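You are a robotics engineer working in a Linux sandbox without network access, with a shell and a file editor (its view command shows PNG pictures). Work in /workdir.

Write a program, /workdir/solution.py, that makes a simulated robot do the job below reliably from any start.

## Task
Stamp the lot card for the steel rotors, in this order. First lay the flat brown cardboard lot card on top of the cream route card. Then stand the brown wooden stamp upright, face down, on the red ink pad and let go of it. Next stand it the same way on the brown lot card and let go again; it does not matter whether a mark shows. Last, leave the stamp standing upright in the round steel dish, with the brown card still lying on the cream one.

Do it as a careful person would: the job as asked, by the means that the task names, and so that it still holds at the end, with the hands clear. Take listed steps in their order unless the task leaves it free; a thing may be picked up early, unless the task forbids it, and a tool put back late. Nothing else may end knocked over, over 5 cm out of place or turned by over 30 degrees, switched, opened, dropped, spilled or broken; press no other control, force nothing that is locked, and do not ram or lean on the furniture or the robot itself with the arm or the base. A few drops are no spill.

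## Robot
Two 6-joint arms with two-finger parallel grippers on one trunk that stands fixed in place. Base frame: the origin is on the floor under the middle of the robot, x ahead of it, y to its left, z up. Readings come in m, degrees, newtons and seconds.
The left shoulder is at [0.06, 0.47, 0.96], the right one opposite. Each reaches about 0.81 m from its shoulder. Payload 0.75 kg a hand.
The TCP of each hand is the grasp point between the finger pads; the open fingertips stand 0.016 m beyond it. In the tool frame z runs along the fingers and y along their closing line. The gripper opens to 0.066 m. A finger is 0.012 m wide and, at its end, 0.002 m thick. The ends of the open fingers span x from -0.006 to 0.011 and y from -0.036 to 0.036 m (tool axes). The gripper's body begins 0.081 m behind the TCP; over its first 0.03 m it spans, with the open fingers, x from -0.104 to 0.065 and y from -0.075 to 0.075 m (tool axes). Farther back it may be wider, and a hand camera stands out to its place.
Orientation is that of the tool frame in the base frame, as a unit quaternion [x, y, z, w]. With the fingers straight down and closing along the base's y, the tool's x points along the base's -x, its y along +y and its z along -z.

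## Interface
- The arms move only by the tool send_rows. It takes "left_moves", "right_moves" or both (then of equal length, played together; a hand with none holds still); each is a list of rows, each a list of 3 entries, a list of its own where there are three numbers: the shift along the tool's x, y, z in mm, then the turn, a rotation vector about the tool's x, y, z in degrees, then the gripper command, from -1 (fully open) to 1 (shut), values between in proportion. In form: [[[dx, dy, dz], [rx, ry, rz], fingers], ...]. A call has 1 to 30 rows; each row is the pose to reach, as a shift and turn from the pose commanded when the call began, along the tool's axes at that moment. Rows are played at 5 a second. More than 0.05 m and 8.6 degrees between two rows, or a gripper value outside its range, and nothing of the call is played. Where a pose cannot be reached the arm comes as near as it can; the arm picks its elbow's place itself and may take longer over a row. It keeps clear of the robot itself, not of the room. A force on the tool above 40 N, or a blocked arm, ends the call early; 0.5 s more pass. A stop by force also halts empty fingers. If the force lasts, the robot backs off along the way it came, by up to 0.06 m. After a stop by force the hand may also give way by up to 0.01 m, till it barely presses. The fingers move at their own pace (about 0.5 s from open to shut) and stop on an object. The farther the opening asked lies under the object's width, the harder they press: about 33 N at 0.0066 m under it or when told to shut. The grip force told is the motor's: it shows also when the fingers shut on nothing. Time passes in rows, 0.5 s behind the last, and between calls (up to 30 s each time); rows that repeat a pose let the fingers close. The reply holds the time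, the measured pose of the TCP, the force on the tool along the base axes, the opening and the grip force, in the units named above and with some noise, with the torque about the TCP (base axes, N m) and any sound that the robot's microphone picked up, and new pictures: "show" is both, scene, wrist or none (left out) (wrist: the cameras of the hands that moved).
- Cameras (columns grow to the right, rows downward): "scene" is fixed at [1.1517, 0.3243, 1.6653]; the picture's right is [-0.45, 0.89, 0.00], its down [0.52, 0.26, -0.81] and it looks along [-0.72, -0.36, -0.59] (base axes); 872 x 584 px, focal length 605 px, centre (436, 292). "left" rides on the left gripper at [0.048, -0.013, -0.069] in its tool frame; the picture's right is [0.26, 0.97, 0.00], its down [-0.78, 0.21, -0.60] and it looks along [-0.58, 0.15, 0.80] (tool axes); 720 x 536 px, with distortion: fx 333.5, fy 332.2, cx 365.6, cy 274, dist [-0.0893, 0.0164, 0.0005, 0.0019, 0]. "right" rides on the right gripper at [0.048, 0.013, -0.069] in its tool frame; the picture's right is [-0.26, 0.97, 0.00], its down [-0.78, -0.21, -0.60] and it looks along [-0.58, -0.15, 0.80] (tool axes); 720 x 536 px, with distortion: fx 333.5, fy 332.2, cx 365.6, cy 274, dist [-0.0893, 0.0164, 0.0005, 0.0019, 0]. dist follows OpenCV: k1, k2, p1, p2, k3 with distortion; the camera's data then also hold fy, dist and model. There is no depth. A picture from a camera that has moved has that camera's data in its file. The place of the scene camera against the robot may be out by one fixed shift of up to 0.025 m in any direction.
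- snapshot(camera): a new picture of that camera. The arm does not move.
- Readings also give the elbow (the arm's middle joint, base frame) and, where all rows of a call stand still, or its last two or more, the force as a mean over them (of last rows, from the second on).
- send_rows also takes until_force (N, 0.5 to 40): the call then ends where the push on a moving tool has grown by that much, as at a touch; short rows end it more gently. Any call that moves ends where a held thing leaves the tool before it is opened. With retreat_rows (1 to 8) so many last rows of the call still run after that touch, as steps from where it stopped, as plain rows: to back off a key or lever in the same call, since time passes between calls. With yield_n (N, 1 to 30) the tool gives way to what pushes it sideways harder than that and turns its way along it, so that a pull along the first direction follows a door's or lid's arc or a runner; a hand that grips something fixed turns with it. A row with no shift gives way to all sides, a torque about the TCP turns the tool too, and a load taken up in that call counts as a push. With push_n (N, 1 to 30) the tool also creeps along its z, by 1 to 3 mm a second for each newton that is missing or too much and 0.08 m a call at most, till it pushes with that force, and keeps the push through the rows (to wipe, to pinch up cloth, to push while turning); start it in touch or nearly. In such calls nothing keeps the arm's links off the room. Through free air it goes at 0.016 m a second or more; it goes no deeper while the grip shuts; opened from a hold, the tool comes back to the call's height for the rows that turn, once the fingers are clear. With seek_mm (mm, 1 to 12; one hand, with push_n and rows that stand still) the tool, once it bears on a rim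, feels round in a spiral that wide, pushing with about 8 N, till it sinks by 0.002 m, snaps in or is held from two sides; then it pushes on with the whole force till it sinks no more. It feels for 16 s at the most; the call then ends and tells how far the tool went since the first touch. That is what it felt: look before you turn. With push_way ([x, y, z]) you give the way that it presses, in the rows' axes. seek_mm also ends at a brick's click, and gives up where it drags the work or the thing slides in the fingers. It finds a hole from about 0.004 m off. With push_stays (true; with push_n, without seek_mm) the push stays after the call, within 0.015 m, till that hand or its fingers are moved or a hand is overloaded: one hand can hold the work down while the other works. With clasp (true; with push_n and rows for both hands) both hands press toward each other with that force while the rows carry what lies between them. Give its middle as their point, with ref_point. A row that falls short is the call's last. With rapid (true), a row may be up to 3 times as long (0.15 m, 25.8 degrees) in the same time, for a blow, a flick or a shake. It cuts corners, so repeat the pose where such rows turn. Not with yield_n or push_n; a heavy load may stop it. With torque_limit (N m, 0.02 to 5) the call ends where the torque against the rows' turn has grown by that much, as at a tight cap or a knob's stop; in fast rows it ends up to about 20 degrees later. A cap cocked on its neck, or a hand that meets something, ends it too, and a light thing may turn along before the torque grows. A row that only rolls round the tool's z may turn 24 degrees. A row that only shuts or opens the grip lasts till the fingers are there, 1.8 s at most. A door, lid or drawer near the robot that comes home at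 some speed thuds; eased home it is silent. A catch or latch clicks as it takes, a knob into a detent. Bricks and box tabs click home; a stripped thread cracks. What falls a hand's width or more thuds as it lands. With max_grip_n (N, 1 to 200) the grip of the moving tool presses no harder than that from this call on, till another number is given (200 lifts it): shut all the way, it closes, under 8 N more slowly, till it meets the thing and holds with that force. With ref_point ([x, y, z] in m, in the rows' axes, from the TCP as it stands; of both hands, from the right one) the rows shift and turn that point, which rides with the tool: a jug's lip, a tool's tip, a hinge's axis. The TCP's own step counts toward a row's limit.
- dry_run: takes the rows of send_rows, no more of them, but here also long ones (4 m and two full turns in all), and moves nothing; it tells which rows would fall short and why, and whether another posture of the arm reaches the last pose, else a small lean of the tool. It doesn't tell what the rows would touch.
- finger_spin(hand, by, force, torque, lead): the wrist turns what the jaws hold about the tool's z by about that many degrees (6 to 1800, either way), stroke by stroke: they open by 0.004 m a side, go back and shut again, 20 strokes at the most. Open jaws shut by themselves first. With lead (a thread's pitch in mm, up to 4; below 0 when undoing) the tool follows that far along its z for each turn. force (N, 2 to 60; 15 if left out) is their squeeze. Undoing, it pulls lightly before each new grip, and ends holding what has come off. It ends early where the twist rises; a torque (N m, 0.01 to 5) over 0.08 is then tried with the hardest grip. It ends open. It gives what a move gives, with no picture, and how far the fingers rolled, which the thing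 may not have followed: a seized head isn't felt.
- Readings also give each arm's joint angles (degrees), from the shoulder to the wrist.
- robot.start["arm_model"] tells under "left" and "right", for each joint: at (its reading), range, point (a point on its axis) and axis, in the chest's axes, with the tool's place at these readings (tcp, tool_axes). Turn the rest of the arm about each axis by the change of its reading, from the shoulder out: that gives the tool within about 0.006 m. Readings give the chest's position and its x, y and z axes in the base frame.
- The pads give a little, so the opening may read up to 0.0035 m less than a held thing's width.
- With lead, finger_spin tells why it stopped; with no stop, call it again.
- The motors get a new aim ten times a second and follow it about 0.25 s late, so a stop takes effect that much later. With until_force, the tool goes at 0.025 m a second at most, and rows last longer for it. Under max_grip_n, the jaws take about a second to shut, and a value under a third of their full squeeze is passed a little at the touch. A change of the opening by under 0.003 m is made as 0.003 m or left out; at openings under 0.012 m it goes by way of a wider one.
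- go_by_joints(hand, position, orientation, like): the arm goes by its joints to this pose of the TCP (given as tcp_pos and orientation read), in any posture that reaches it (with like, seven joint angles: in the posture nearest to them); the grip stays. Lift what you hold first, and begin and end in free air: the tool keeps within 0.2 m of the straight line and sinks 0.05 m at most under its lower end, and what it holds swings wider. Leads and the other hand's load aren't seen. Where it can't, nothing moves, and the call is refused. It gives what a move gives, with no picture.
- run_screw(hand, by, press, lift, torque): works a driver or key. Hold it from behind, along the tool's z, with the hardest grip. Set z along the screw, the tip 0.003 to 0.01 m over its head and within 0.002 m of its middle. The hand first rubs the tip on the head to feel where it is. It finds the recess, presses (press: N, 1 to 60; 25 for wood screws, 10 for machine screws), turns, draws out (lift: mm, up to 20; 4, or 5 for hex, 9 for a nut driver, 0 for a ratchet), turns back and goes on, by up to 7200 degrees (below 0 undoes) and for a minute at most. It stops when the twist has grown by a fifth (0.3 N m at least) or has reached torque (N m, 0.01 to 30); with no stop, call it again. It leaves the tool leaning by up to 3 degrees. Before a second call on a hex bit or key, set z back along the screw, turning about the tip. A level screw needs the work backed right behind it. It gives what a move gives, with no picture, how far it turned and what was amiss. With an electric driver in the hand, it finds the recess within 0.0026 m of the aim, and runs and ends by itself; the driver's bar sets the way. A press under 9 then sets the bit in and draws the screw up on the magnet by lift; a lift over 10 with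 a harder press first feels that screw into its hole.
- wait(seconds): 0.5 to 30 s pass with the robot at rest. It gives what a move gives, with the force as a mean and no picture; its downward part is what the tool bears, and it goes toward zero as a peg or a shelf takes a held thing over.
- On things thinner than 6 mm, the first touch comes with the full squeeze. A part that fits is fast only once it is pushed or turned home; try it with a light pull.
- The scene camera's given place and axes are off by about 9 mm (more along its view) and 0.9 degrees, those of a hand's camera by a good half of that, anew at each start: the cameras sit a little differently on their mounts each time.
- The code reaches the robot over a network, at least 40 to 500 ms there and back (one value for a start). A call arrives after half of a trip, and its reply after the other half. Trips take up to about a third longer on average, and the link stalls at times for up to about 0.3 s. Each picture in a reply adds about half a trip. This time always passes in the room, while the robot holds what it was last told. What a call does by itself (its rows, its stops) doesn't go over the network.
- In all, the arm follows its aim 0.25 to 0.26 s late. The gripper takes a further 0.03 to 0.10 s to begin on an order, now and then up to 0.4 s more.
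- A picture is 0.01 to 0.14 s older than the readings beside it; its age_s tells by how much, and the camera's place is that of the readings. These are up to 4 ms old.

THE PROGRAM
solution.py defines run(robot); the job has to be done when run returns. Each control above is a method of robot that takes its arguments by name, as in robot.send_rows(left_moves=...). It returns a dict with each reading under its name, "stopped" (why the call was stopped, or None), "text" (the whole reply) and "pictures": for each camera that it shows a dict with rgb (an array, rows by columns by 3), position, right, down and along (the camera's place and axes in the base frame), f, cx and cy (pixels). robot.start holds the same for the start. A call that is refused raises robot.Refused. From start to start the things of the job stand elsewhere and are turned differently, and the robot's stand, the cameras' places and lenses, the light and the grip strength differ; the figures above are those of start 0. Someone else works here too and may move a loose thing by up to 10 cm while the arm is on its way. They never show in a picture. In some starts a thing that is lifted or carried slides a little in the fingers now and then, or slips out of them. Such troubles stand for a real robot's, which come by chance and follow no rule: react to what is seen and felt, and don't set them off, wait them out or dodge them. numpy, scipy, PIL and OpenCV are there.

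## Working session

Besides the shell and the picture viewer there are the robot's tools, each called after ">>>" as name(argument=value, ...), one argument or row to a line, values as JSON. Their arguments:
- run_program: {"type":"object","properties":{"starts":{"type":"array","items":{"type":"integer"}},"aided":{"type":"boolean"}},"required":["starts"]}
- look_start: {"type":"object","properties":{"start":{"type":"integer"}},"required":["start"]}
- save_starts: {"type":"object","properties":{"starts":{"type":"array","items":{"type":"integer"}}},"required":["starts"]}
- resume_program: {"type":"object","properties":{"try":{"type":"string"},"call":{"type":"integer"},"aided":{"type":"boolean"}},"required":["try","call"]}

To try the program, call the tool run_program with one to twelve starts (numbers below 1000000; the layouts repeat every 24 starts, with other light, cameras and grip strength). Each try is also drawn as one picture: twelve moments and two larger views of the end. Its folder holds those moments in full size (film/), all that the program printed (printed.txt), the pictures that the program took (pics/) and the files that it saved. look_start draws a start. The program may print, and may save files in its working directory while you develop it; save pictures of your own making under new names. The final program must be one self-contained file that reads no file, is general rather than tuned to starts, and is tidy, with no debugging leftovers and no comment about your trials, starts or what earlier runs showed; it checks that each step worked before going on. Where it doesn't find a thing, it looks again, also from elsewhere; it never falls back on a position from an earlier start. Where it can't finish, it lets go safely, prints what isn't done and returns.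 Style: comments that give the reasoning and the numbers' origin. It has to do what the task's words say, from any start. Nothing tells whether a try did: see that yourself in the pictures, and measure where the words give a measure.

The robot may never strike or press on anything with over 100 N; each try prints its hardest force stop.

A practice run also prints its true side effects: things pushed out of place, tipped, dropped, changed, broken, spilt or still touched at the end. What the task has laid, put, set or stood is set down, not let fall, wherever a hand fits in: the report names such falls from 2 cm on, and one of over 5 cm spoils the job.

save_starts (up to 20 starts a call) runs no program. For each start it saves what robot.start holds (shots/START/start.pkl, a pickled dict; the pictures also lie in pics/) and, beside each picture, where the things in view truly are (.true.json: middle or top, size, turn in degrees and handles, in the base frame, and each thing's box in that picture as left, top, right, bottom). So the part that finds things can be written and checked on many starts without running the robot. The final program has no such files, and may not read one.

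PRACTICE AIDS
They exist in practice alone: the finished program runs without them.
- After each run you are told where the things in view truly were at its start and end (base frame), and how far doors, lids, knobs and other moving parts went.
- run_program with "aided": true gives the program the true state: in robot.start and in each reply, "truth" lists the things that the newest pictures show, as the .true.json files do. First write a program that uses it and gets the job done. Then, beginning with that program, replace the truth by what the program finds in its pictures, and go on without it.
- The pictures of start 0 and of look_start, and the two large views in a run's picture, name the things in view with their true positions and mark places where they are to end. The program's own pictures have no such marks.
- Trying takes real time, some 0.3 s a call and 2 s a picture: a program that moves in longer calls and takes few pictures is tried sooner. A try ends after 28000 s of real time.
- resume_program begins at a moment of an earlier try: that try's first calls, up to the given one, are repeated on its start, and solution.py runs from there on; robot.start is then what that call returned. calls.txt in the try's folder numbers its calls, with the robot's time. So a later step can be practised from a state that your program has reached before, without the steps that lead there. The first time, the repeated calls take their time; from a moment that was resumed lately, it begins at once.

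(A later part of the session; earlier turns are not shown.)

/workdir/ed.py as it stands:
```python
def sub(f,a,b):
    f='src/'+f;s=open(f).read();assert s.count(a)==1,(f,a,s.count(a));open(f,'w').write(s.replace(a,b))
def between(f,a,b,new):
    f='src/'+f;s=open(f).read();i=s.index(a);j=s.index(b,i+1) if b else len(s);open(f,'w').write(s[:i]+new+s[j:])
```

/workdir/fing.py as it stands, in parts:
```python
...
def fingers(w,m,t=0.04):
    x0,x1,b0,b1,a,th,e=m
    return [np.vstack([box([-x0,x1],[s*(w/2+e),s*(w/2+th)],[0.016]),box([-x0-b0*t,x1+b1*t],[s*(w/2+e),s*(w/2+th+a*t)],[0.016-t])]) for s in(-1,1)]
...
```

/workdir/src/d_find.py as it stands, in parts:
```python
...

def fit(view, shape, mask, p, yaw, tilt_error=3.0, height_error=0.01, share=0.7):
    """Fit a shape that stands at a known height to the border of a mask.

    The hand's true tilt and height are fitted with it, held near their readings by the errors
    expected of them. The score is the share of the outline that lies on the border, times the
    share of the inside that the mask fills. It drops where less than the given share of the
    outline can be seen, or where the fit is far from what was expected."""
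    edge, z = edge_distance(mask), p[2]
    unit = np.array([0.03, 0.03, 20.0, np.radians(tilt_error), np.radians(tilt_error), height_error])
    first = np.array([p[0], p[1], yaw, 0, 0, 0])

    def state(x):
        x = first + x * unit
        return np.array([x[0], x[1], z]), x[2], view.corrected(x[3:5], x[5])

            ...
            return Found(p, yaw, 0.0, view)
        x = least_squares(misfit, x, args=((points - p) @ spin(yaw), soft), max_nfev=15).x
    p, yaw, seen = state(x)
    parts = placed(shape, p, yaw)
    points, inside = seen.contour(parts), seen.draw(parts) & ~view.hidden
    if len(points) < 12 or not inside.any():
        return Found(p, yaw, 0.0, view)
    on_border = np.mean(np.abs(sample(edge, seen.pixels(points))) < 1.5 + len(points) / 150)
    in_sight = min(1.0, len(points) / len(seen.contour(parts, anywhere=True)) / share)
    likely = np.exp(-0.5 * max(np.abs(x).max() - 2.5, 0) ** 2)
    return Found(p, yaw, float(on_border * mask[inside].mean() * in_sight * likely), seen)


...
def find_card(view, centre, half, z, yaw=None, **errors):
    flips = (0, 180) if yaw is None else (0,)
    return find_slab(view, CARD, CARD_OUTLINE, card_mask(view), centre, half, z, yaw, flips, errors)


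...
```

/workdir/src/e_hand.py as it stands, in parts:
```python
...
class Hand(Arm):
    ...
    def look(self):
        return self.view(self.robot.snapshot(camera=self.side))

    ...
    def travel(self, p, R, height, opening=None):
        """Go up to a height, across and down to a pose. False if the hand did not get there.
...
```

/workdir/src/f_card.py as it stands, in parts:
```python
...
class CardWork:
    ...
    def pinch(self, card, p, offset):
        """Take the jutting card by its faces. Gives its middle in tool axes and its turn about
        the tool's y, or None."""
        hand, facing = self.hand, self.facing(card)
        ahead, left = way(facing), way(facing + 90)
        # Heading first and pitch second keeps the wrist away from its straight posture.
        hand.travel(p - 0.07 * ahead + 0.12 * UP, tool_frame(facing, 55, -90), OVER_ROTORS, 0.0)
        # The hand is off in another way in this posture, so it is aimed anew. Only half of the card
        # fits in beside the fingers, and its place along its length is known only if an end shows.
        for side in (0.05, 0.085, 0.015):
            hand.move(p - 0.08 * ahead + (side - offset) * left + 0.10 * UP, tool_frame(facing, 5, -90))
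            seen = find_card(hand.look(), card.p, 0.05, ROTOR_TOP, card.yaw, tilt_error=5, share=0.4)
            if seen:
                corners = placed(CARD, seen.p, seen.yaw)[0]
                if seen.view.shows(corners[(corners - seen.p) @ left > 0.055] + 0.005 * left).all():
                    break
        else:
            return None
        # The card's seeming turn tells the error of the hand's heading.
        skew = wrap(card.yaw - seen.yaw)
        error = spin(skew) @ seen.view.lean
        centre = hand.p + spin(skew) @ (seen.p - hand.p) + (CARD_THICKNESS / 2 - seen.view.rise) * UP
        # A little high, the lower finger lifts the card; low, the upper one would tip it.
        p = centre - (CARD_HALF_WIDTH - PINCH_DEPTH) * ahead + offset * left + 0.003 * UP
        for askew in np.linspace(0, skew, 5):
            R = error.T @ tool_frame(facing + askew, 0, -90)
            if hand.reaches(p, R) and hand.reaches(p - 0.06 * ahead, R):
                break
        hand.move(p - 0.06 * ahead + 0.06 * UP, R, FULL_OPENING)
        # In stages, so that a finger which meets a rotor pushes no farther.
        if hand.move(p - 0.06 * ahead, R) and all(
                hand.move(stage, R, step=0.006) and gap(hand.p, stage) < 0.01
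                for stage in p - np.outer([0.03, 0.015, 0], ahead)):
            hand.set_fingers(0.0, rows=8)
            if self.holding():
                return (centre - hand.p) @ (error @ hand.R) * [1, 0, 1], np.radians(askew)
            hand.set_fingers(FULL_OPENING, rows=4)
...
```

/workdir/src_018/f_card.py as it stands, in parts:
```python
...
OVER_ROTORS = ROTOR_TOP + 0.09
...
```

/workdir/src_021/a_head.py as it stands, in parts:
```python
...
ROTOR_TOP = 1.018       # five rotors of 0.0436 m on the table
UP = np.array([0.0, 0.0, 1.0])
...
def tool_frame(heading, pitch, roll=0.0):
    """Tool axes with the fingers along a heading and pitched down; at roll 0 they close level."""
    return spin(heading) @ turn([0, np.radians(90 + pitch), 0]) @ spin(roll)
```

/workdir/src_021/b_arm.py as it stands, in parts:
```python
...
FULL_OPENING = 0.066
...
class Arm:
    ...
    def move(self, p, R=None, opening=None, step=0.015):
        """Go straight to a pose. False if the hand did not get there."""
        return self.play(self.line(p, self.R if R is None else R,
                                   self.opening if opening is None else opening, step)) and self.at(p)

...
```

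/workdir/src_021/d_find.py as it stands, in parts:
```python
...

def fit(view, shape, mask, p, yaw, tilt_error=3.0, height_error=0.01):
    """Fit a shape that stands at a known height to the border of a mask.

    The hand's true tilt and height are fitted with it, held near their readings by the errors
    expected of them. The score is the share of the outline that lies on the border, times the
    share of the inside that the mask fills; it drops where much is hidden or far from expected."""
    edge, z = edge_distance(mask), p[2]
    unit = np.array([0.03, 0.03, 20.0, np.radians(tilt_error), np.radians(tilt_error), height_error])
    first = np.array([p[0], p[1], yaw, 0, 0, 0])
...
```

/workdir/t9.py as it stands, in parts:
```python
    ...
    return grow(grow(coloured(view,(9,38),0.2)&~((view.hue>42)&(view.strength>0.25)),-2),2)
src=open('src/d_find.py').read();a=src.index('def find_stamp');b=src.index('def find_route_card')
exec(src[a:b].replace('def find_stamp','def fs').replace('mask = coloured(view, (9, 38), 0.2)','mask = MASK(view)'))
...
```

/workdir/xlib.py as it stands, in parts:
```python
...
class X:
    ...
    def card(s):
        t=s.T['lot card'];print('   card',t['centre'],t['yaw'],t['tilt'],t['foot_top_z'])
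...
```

```bash
cd /workdir; cat e11.py; cat chk.py; cat t11.py; cat sh.py
```

```text
def test(robot):
    left,hand=Hand(robot,'left'),Hand(robot,'right');left.other,hand.other=hand,left
    hand.calibrate(hand.view(robot.start));W=CardWork(hand)
    def pinch(card,p,offset):
        facing=W.facing(card);ahead,left=way(facing),way(facing+90)
        hand.travel(p - 0.07 * ahead + 0.12 * UP, tool_frame(facing, 55, -90), OVER_ROTORS, FULL_OPENING)
        for back,up,side,pitch in((0.10,0.10,-0.045,30),(0.10,0.10,-0.02,30),(0.12,0.085,-0.045,23),(0.12,0.07,-0.045,18),(0.09,0.05,-0.04,14),(0.10,0.03,-0.04,5)):
            hand.move(p-back*ahead+(side-offset)*left+up*UP,tool_frame(facing,pitch,-90))
            f=find_card(hand.look(), card.p, 0.05, ROTOR_TOP, card.yaw, tilt_error=5)
            if not f:print(pitch,'none');continue
            skew=wrap(card.yaw-f.yaw);c=hand.p + spin(skew) @ (f.p - hand.p) -f.view.rise * UP
            O=placed(CARD,f.p,f.yaw)[0]
            print(pitch,'%.2f shown %d'%(f.score,f.view.shows(O).sum()),((c-card.p)@spin(facing)*1000).round(),'skew %.1f'%skew,(np.degrees(rotvec(f.view.lean))@spin(facing))[:2].round(1))
        return True
    W.pinch=pinch;W.take_from_rotors()
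from S import *
import sys,re
# one line a run: anomalies from the truth log
for r in sorted(sum((glob.glob('runs/'+a+'*') for a in sys.argv[1:]),[])):
    L=pickle.load(open(r+'/log.pkl','rb'));N=open(r+'/notes.txt').read().split('\n');o=[]
    for l in N:
        if 'SHORT' in l and max(abs(float(x)) for x in re.findall(r'-?\d+\.',l))>11:o.append(l.strip())
        if 'SHIFT' in l and ('pad' in l or 'dish' in l or 'route' in l):o.append(l.strip()[:75])
        if ' none' in l and 'seek_on_table route' not in l and 'sweep' not in l:o.append(l.strip()[:40])
    # in-hand drift, fall at release
    laid=False;g=None;drift=[];fall=[];rot={};rm=0
    for i,(tag,name,kw,e) in enumerate(L):
        for t in e.get('truth') or []:
            if t['name']=='large rotor':
                c=np.array(t['centre']);k=min(rot,key=lambda k:np.linalg.norm(np.array(k)-c),default=None)
                if k is None or np.linalg.norm(np.array(k)-c)>0.03:rot[tuple(c)]=0
                elif np.linalg.norm(np.array(k)-c)>rm+0.001:rm=np.linalg.norm(np.array(k)-c);rw=(i,tag)
        laid=laid or 'sweep' in tag
        if name!='send_rows':continue
        h='left' if 'left_moves' in kw else 'right';n='inspection stamp' if laid else 'lot card'
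        if n not in e['T']:continue
        p,R=epose(e,h);t=e['T'][n];w=e[h+'_gripper_width'];loc=(np.array(t['centre'])-p)@R
        if 'set_fingers' in tag and w<0.03:g=loc;m=0
        elif 'set_fingers' in tag and g is not None:
            drift.append(round(1000*m));g=None
            if laid:fall.append(round(1000*(L[i-1][3]['T'][n]['centre'][2]-t['centre'][2])))
        elif g is not None:m=max(m,np.linalg.norm(loc-g))
    T=L[-1][3]['T'];off=((np.array(T['lot card']['centre'])-T['route card']['centre'])[:2]*1000).round() if 'route card' in T else ''
    print(r[5:],off,'drags',sum('plan_drag' in l for l in N),'pinches',sum(bool(re.search(r'\d pinch [(N]',l)) for l in N),'drift',drift,'fall',fall,'rotor %.0f'%(1000*rm),rw if rm>0.003 else '',*['\n    '+x for x in o])
from S import *
import sys
L=pickle.load(open(glob.glob('runs/'+sys.argv[1])[0]+'/log.pkl','rb'))
on=False
for i,(tag,name,kw,e) in enumerate(L):
    if 'pinch' in tag or 'lay' in tag and 'touch' not in tag:
        p,R=epose(e,'right');t=e['T']['lot card']
        rot=[(t['centre'],t['yaw']) for t in e.get('truth') or [] if 'rotor' in t['name'] and t['centre'][2]>0.99]
        rot=max(rot,key=lambda r:r[0][1]-3*r[0][0],default=None)
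        print(i,tag,name,(p*1000).round(),'hd %.0f pitch %.0f'%(heading_of(R[:,2]),np.degrees(np.arcsin(-R[2,2]))),'card',t['centre'],t['yaw'],t['tilt'],t.get('foot_top_z'),rot)
from S import *
import sys
# sh.py run scale ncols idx...
r=glob.glob('runs/'+sys.argv[1]+'*')[0];ims=[];lab=[];idx=[int(a) for a in sys.argv[4:]]
for d in views(r):
    if d['i'] in idx or not idx:ims.append(over(d['v']));lab.append('%d %s'%(d['i'],d['tag']))
sheet(ims,int(sys.argv[3]),float(sys.argv[2]),labels=lab)
```

```bash
cd /workdir; cp -r src src_027; cat > /tmp/p1.py <<'EOF'
from ed import *
between('f_card.py',"        hand.travel(p - 0.07 * ahead + 0.12 * UP, tool_frame(facing, 55, -90), OVER_ROTORS, 0.0)","        # The card's seeming turn",
'''        hand.travel(p - 0.07 * ahead + 0.12 * UP, tool_frame(facing, 55, -90), OVER_ROTORS, FULL_OPENING)
        # The hand is off in another way in this posture, so it is aimed anew, from the flattest
        # poses that show the whole card beside the fingers.
        for back, side, up, pitch in ((0.10, -0.035, 0.10, 30), (0.12, -0.045, 0.085, 23), (0.10, -0.02, 0.11, 35)):
            hand.move(p - back * ahead + (side - offset) * left + up * UP, tool_frame(facing, pitch, -90))
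            seen = find_card(hand.look(), card.p, 0.05, ROTOR_TOP, card.yaw, tilt_error=5)
            if seen and seen.score > 0.75:
                break
        else:
            return None
''')
sub('d_find.py',"def fit(view, shape, mask, p, yaw, tilt_error=3.0, height_error=0.01, share=0.7):","def fit(view, shape, mask, p, yaw, tilt_error=3.0, height_error=0.01):")
sub('d_find.py',"""It drops where less than the given share of the
    outline can be seen, or where the fit is far from what was expected.""","""It drops where less than 70 % of the outline can be
    seen, or where the fit is far from what was expected.""")
sub('d_find.py',"anywhere=True)) / share)","anywhere=True)) / 0.7)")
sub('f_card.py',"hand.move(p - 0.06 * ahead + 0.06 * UP, R, FULL_OPENING)","hand.move(p - 0.06 * ahead + 0.06 * UP, R)")
EOF
python /tmp/p1.py && ./mk.sh && python -c "import solution" && sed -n '/def pinch(self/,/def holding/p' src/f_card.py
```

```text
    def pinch(self, card, p, offset):
        """Take the jutting card by its faces. Gives its middle in tool axes and its turn about
        the tool's y, or None."""
        hand, facing = self.hand, self.facing(card)
        ahead, left = way(facing), way(facing + 90)
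        # Heading first and pitch second keeps the wrist away from its straight posture.
        hand.travel(p - 0.07 * ahead + 0.12 * UP, tool_frame(facing, 55, -90), OVER_ROTORS, FULL_OPENING)
        # The hand is off in another way in this posture, so it is aimed anew, from the flattest
        # poses that show the whole card beside the fingers.
        for back, side, up, pitch in ((0.10, -0.035, 0.10, 30), (0.12, -0.045, 0.085, 23), (0.10, -0.02, 0.11, 35)):
            hand.move(p - back * ahead + (side - offset) * left + up * UP, tool_frame(facing, pitch, -90))
            seen = find_card(hand.look(), card.p, 0.05, ROTOR_TOP, card.yaw, tilt_error=5)
            if seen and seen.score > 0.75:
                break
        else:
            return None
        # The card's seeming turn tells the error of the hand's heading.
        skew = wrap(card.yaw - seen.yaw)
        error = spin(skew) @ seen.view.lean
        centre = hand.p + spin(skew) @ (seen.p - hand.p) + (CARD_THICKNESS / 2 - seen.view.rise) * UP
        # A little high, the lower finger lifts the card; low, the upper one would tip it.
        p = centre - (CARD_HALF_WIDTH - PINCH_DEPTH) * ahead + offset * left + 0.003 * UP
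        for askew in np.linspace(0, skew, 5):
            R = error.T @ tool_frame(facing + askew, 0, -90)
            if hand.reaches(p, R) and hand.reaches(p - 0.06 * ahead, R):
                break
        hand.move(p - 0.06 * ahead + 0.06 * UP, R)
        # In stages, so that a finger which meets a rotor pushes no farther.
        if hand.move(p - 0.06 * ahead, R) and all(
                hand.move(stage, R, step=0.006) and gap(hand.p, stage) < 0.01
                for stage in p - np.outer([0.03, 0.015, 0], ahead)):
            hand.set_fingers(0.0, rows=8)
            if self.holding():
                return (centre - hand.p) @ (error @ hand.R) * [1, 0, 1], np.radians(askew)
            hand.set_fingers(FULL_OPENING, rows=4)
        hand.move(p - 0.07 * ahead, R, step=0.008)
        hand.move(p - 0.07 * ahead + 0.12 * UP, R)
        return None

    def holding(self):
```

>>> run_program(
  starts=[92023,600014,19,8,2001,81019],
  aided=true,
)

```text
start 92023: the program ran to its end; ended at 299 s after 168 calls; force stops 0; side effects: none; picture: runs/028_start92023/film.png
truly, at the start (base frame, m): lot card middle [0.659, -0.354, 1.02], turned -90.0 degrees; route card middle [0.35, -0.085, 0.8], turned -84.0 degrees; inspection stamp middle [0.339, 0.074, 0.835], turned 31.0 degrees; ink pad middle [0.497, 0.065, 0.807], turned -167.0 degrees; dish top [0.386, 0.234, 0.814], turned 62.0 degrees; shipping box middle [0.35, 0.43, 0.855], turned -90.0 degrees; large rotor middle [0.532, -0.622, 0.997], turned -85.0 degrees; large rotor middle [0.536, -0.539, 0.997], turned -72.0 degrees; large rotor middle [0.532, -0.622, 0.953], turned -81.0 degrees; large rotor middle [0.537, -0.539, 0.953], turned -56.0 degrees; large rotor middle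 [0.532, -0.622, 0.909], turned -70.0 degrees; large rotor middle [0.529, -0.456, 0.997], turned -82.0 degrees; bronze bush middle [0.37, -0.552, 0.814], turned -90.0 degrees; bronze bush middle [0.303, -0.502, 0.814], turned -90.0 degrees; scored bush middle [0.275, -0.482, 0.814], turned -90.0 degrees; large rotor middle [0.617, -0.626, 0.997], turned -78.0 degrees
truly, at the end (base frame, m): lot card middle [0.356, -0.073, 0.802], turned -46.0 degrees; route card middle [0.353, -0.085, 0.8], turned -84.0 degrees; inspection stamp middle [0.384, 0.237, 0.849], turned 95.0 degrees; ink pad middle [0.497, 0.064, 0.807], turned -167.0 degrees; dish top [0.386, 0.234, 0.814], turned 62.0 degrees; large rotor middle [0.529, -0.456, 0.997], turned -82.0 degrees; large rotor middle [0.537, -0.374, 0.997], turned -60.0 degrees; large rotor middle [0.536, -0.539, 0.997], turned -72.0 degrees; large rotor middle [0.53, -0.456, 0.953], turned -72.0 degrees; large rotor middle [0.522, -0.292, 0.997], turned -57.0 degrees; large rotor middle [0.537, -0.373, 0.953], turned -88.0 degrees; large rotor middle [0.537, -0.539, 0.953], turned -56.0 degrees; shipping box middle [0.35, 0.43, 0.855], turned -90.0 degrees; large rotor middle [0.532, -0.622, 0.997], turned -85.0 degrees; open carton middle [0.36, -0.422, 0.861], turned -90.0 degrees; large rotor middle [0.53, -0.456, 0.909], turned -69.0 degrees
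margin 27
margin 42
margin 63
The job is done.

start 600014: the program ran to its end; ended at 294 s after 171 calls; force stops 0; side effects: none; picture: runs/028_start600014/film.png
truly, at the start (base frame, m): lot card middle [0.709, -0.454, 1.02], turned -90.0 degrees; route card middle [0.4, -0.185, 0.8], turned -84.0 degrees; inspection stamp middle [0.407, -0.046, 0.835], turned 64.0 degrees; ink pad middle [0.52, 0.06, 0.807], turned -55.0 degrees; dish top [0.357, 0.151, 0.814], turned -2.0 degrees; shipping box middle [0.4, 0.33, 0.855], turned -90.0 degrees; scored bush middle [0.326, -0.582, 0.814], turned -90.0 degrees; bronze bush middle [0.353, -0.602, 0.814], turned -90.0 degrees; large rotor middle [0.582, -0.722, 0.997], turned -85.0 degrees; bronze bush middle [0.42, -0.652, 0.814], turned -90.0 degrees; large rotor middle [0.587, -0.639, 0.997], turned -72.0 degrees; open carton middle [0.411, -0.522, 0.861], turned -90.0 degrees; large rotor middle [0.582, -0.722, 0.953], turned -81.0 degrees; bronze bush middle [0.359, -0.502, 0.814], turned -90.0 degrees; large rotor middle [0.579, -0.556, 0.997], turned -82.0 degrees; right parts cupboard door middle [0.329, 0.768, 0.92], turned to 0.0 degrees (shut 0.0, open 105.0)
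truly, at the end (base frame, m): lot card middle [0.405, -0.184, 0.802], turned -45.0 degrees; route card middle [0.403, -0.187, 0.8], turned -84.0 degrees; inspection stamp middle [0.353, 0.137, 0.849], turned 100.0 degrees; ink pad middle [0.52, 0.06, 0.807], turned -55.0 degrees; dish top [0.357, 0.151, 0.814], turned -2.0 degrees; large rotor middle [0.572, -0.391, 0.997], turned -57.0 degrees; large rotor middle [0.587, -0.474, 0.997], turned -60.0 degrees; large rotor middle [0.579, -0.556, 0.997], turned -82.0 degrees; large rotor middle [0.572, -0.391, 0.953], turned -86.0 degrees; open carton middle [0.411, -0.522, 0.861], turned -90.0 degrees; large rotor middle [0.587, -0.473, 0.953], turned -88.0 degrees; shipping box middle [0.4, 0.33, 0.855], turned -90.0 degrees; bronze bush middle [0.359, -0.502, 0.814], turned -90.0 degrees; bronze bush middle [0.368, -0.402, 0.814], turned -90.0 degrees; large rotor middle [0.58, -0.556, 0.953], turned -72.0 degrees; bronze bush middle [0.418, -0.452, 0.814], turned -90.0 degrees
truly, parts that move: right parts cupboard door turns from 0 (shut) to 105 (open) degrees: 0 at the start, 0 to 0 on the way, 0 at the end
margin 30
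margin 29
margin 55
The job is done.

start 19: the program ran to its end; ended at 276 s after 164 calls; force stops 0; side effects: none; picture: runs/028_start19/film.png
truly, at the start (base frame, m): lot card middle [0.659, -0.454, 1.02], turned -90.0 degrees; route card middle [0.35, -0.185, 0.8], turned -84.0 degrees; inspection stamp middle [0.355, -0.083, 0.835], turned 34.0 degrees; ink pad middle [0.471, -0.079, 0.807], turned -10.0 degrees; dish top [0.381, 0.132, 0.814], turned -36.0 degrees; shipping box middle [0.35, 0.33, 0.855], turned -90.0 degrees; scored bush middle [0.276, -0.582, 0.814], turned -90.0 degrees; bronze bush middle [0.303, -0.602, 0.814], turned -90.0 degrees; large rotor middle [0.532, -0.722, 0.997], turned -85.0 degrees; large rotor middle [0.537, -0.639, 0.997], turned -72.0 degrees; bronze bush middle [0.37, -0.652, 0.814], turned -90.0 degrees; large rotor middle [0.532, -0.722, 0.953], turned -81.0 degrees; open carton middle [0.361, -0.522, 0.861], turned -90.0 degrees; large rotor middle [0.529, -0.556, 0.997], turned -82.0 degrees; large rotor middle [0.537, -0.639, 0.953], turned -56.0 degrees; bronze bush middle [0.309, -0.502, 0.814], turned -90.0 degrees
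truly, at the end (base frame, m): lot card middle [0.354, -0.194, 0.802], turned -51.0 degrees; route card middle [0.355, -0.179, 0.8], turned -83.0 degrees; inspection stamp middle [0.367, 0.124, 0.849], turned 22.0 degrees; ink pad middle [0.472, -0.078, 0.807], turned -10.0 degrees; dish top [0.381, 0.132, 0.814], turned -36.0 degrees; large rotor middle [0.522, -0.391, 0.997], turned -57.0 degrees; large rotor middle [0.537, -0.474, 0.997], turned -60.0 degrees; large rotor middle [0.529, -0.556, 0.997], turned -82.0 degrees; large rotor middle [0.522, -0.391, 0.953], turned -86.0 degrees; large rotor middle [0.537, -0.473, 0.953], turned -88.0 degrees; large rotor middle [0.53, -0.556, 0.953], turned -72.0 degrees; open carton middle [0.361, -0.522, 0.861], turned -90.0 degrees; large rotor middle [0.537, -0.639, 0.997], turned -72.0 degrees; large rotor middle [0.522, -0.392, 0.909], turned -76.0 degrees; large rotor middle [0.537, -0.473, 0.909], turned -58.0 degrees; shipping box middle [0.35, 0.33, 0.855], turned -90.0 degrees
truly, parts that move: right parts cupboard door turns from 0 (shut) to 105 (open) degrees: 0 at the start, 0 to 0 on the way, 0 at the end
margin 35
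margin 31
margin 48
The job is done.

start 8: the program ran to its end; ended at 271 s after 169 calls; force stops 0; side effects: none; picture: runs/028_start8/film.png
truly, at the start (base frame, m): lot card middle [0.659, -0.254, 1.02], turned -90.0 degrees; route card middle [0.35, 0.015, 0.8], turned -84.0 degrees; inspection stamp middle [0.41, 0.132, 0.835], turned -173.0 degrees; ink pad middle [0.492, 0.106, 0.807], turned -82.0 degrees; dish top [0.397, 0.3, 0.814], turned -126.0 degrees; large rotor middle [0.532, -0.522, 0.997], turned -85.0 degrees; large rotor middle [0.532, -0.522, 0.953], turned -81.0 degrees; large rotor middle [0.537, -0.439, 0.997], turned -72.0 degrees; large rotor middle [0.532, -0.521, 0.909], turned -70.0 degrees; large rotor middle [0.537, -0.439, 0.953], turned -56.0 degrees; large rotor middle [0.617, -0.526, 0.997], turned -78.0 degrees; bronze bush middle [0.37, -0.452, 0.814], turned -90.0 degrees; large rotor middle [0.532, -0.522, 0.866], turned -88.0 degrees; steel parts dish middle [0.397, 0.3, 0.821], turned -126.0 degrees; bronze bush middle [0.303, -0.402, 0.814], turned -90.0 degrees; large rotor middle [0.529, -0.356, 0.997], turned -82.0 degrees
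truly, at the end (base frame, m): lot card middle [0.356, 0.034, 0.802], turned -48.0 degrees; route card middle [0.354, 0.015, 0.8], turned -84.0 degrees; inspection stamp middle [0.376, 0.303, 0.849], turned -156.0 degrees; ink pad middle [0.492, 0.105, 0.807], turned -82.0 degrees; dish top [0.397, 0.3, 0.814], turned -125.0 degrees; large rotor middle [0.537, -0.439, 0.997], turned -72.0 degrees; large rotor middle [0.532, -0.522, 0.997], turned -85.0 degrees; large rotor middle [0.529, -0.356, 0.997], turned -82.0 degrees; large rotor middle [0.537, -0.439, 0.953], turned -56.0 degrees; large rotor middle [0.532, -0.522, 0.953], turned -81.0 degrees; large rotor middle [0.53, -0.356, 0.953], turned -72.0 degrees; large rotor middle [0.537, -0.274, 0.997], turned -60.0 degrees; shipping box middle [0.35, 0.53, 0.855], turned -90.0 degrees; large rotor middle [0.537, -0.439, 0.909], turned -84.0 degrees; large rotor middle [0.532, -0.521, 0.909], turned -70.0 degrees; bronze bush middle [0.303, -0.402, 0.814], turned -90.0 degrees
margin 30
margin 44
margin 46
The job is done.

start 2001: the program ran to its end; ended at 300 s after 169 calls; force stops 0; side effects: none; picture: runs/028_start2001/film.png
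truly, at the start (base frame, m): lot card middle [0.659, -0.254, 1.02], turned -90.0 degrees; route card middle [0.35, 0.015, 0.8], turned -84.0 degrees; inspection stamp middle [0.299, 0.136, 0.835], turned 105.0 degrees; ink pad middle [0.396, 0.14, 0.807], turned -11.0 degrees; dish top [0.431, 0.309, 0.814], turned 46.0 degrees; large rotor middle [0.532, -0.522, 0.997], turned -85.0 degrees; large rotor middle [0.532, -0.522, 0.953], turned -81.0 degrees; large rotor middle [0.537, -0.439, 0.997], turned -72.0 degrees; large rotor middle [0.532, -0.521, 0.909], turned -70.0 degrees; large rotor middle [0.617, -0.526, 0.997], turned -78.0 degrees; bronze bush middle [0.37, -0.452, 0.814], turned -90.0 degrees; large rotor middle [0.532, -0.522, 0.866], turned -88.0 degrees; large rotor middle [0.522, -0.191, 0.997], turned -57.0 degrees; large rotor middle [0.529, -0.356, 0.997], turned -82.0 degrees; large rotor middle [0.617, -0.526, 0.953], turned -67.0 degrees; bronze bush middle [0.303, -0.402, 0.814], turned -90.0 degrees
truly, at the end (base frame, m): lot card middle [0.354, 0.013, 0.802], turned -47.0 degrees; route card middle [0.353, 0.016, 0.8], turned -84.0 degrees; inspection stamp middle [0.427, 0.308, 0.849], turned 134.0 degrees; ink pad middle [0.397, 0.139, 0.807], turned -11.0 degrees; dish top [0.431, 0.309, 0.814], turned 46.0 degrees; large rotor middle [0.537, -0.439, 0.997], turned -72.0 degrees; large rotor middle [0.532, -0.522, 0.997], turned -85.0 degrees; large rotor middle [0.529, -0.356, 0.997], turned -82.0 degrees; large rotor middle [0.537, -0.439, 0.953], turned -56.0 degrees; large rotor middle [0.532, -0.522, 0.953], turned -81.0 degrees; large rotor middle [0.53, -0.356, 0.953], turned -72.0 degrees; large rotor middle [0.537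, -0.274, 0.997], turned -60.0 degrees; shipping box middle [0.35, 0.53, 0.855], turned -90.0 degrees; large rotor middle [0.537, -0.439, 0.909], turned -84.0 degrees; large rotor middle [0.532, -0.521, 0.909], turned -70.0 degrees; bronze bush middle [0.303, -0.402, 0.814], turned -90.0 degrees
margin 31
margin 40
margin 65
The job is done.

start 81019: the program ran to its end; ended at 297 s after 164 calls; force stops 0; side effects: none; picture: runs/028_start81019/film.png
truly, at the start (base frame, m): lot card middle [0.659, -0.454, 1.02], turned -90.0 degrees; route card middle [0.35, -0.185, 0.8], turned -84.0 degrees; inspection stamp middle [0.355, -0.083, 0.835], turned 34.0 degrees; ink pad middle [0.471, -0.079, 0.807], turned -10.0 degrees; dish top [0.381, 0.132, 0.814], turned -36.0 degrees; shipping box middle [0.35, 0.33, 0.855], turned -90.0 degrees; scored bush middle [0.275, -0.582, 0.814], turned -90.0 degrees; bronze bush middle [0.303, -0.602, 0.814], turned -90.0 degrees; large rotor middle [0.532, -0.722, 0.997], turned -85.0 degrees; large rotor middle [0.536, -0.639, 0.997], turned -72.0 degrees; bronze bush middle [0.37, -0.652, 0.814], turned -90.0 degrees; large rotor middle [0.532, -0.722, 0.953], turned -81.0 degrees; open carton middle [0.36, -0.522, 0.861], turned -90.0 degrees; large rotor middle [0.529, -0.556, 0.997], turned -82.0 degrees; large rotor middle [0.537, -0.639, 0.953], turned -56.0 degrees; bronze bush middle [0.309, -0.502, 0.814], turned -90.0 degrees
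truly, at the end (base frame, m): lot card middle [0.351, -0.199, 0.802], turned -52.0 degrees; route card middle [0.353, -0.182, 0.8], turned -84.0 degrees; inspection stamp middle [0.364, 0.124, 0.849], turned 62.0 degrees; ink pad middle [0.472, -0.079, 0.807], turned -10.0 degrees; dish top [0.381, 0.132, 0.814], turned -36.0 degrees; large rotor middle [0.522, -0.392, 0.997], turned -57.0 degrees; large rotor middle [0.537, -0.474, 0.997], turned -60.0 degrees; large rotor middle [0.529, -0.556, 0.997], turned -82.0 degrees; large rotor middle [0.522, -0.391, 0.953], turned -86.0 degrees; large rotor middle [0.537, -0.473, 0.953], turned -89.0 degrees; large rotor middle [0.53, -0.556, 0.953], turned -72.0 degrees; open carton middle [0.36, -0.522, 0.861], turned -90.0 degrees; large rotor middle [0.536, -0.639, 0.997], turned -72.0 degrees; large rotor middle [0.522, -0.392, 0.909], turned -76.0 degrees; large rotor middle [0.537, -0.473, 0.909], turned -58.0 degrees; large rotor middle [0.605, -0.396, 0.997], turned -60.0 degrees
truly, parts that move: right parts cupboard door turns from 0 (shut) to 105 (open) degrees: 0 at the start, 0 to 0 on the way, 0 at the end
margin 32
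margin 39
margin 58
The job is done.
```

```bash
cd /workdir; python chk.py 028
```

```text
028_start19 [ -1. -15.] drags 2 pinches 1 drift [11, 2, 2, 3] fall [0, 1, 0] rotor 0 
028_start2001 [ 1. -3.] drags 2 pinches 1 drift [8, 3, 2, 4] fall [0, 0, 0] rotor 0 
028_start600014 [2. 3.] drags 2 pinches 1 drift [30, 4, 4, 16] fall [0, 1, 1] rotor 0 
028_start8 [ 2. 19.] drags 2 pinches 1 drift [4, 1, 1, 2] fall [0, 1, 0] rotor 0 
028_start81019 [ -2. -17.] drags 2 pinches 1 drift [10, 2, 5, 3] fall [0, 2, 1] rotor 0 
028_start92023 [ 3. 12.] drags 2 pinches 1 drift [7, 1, 4, 6] fall [0, 0, 0] rotor 1 
```

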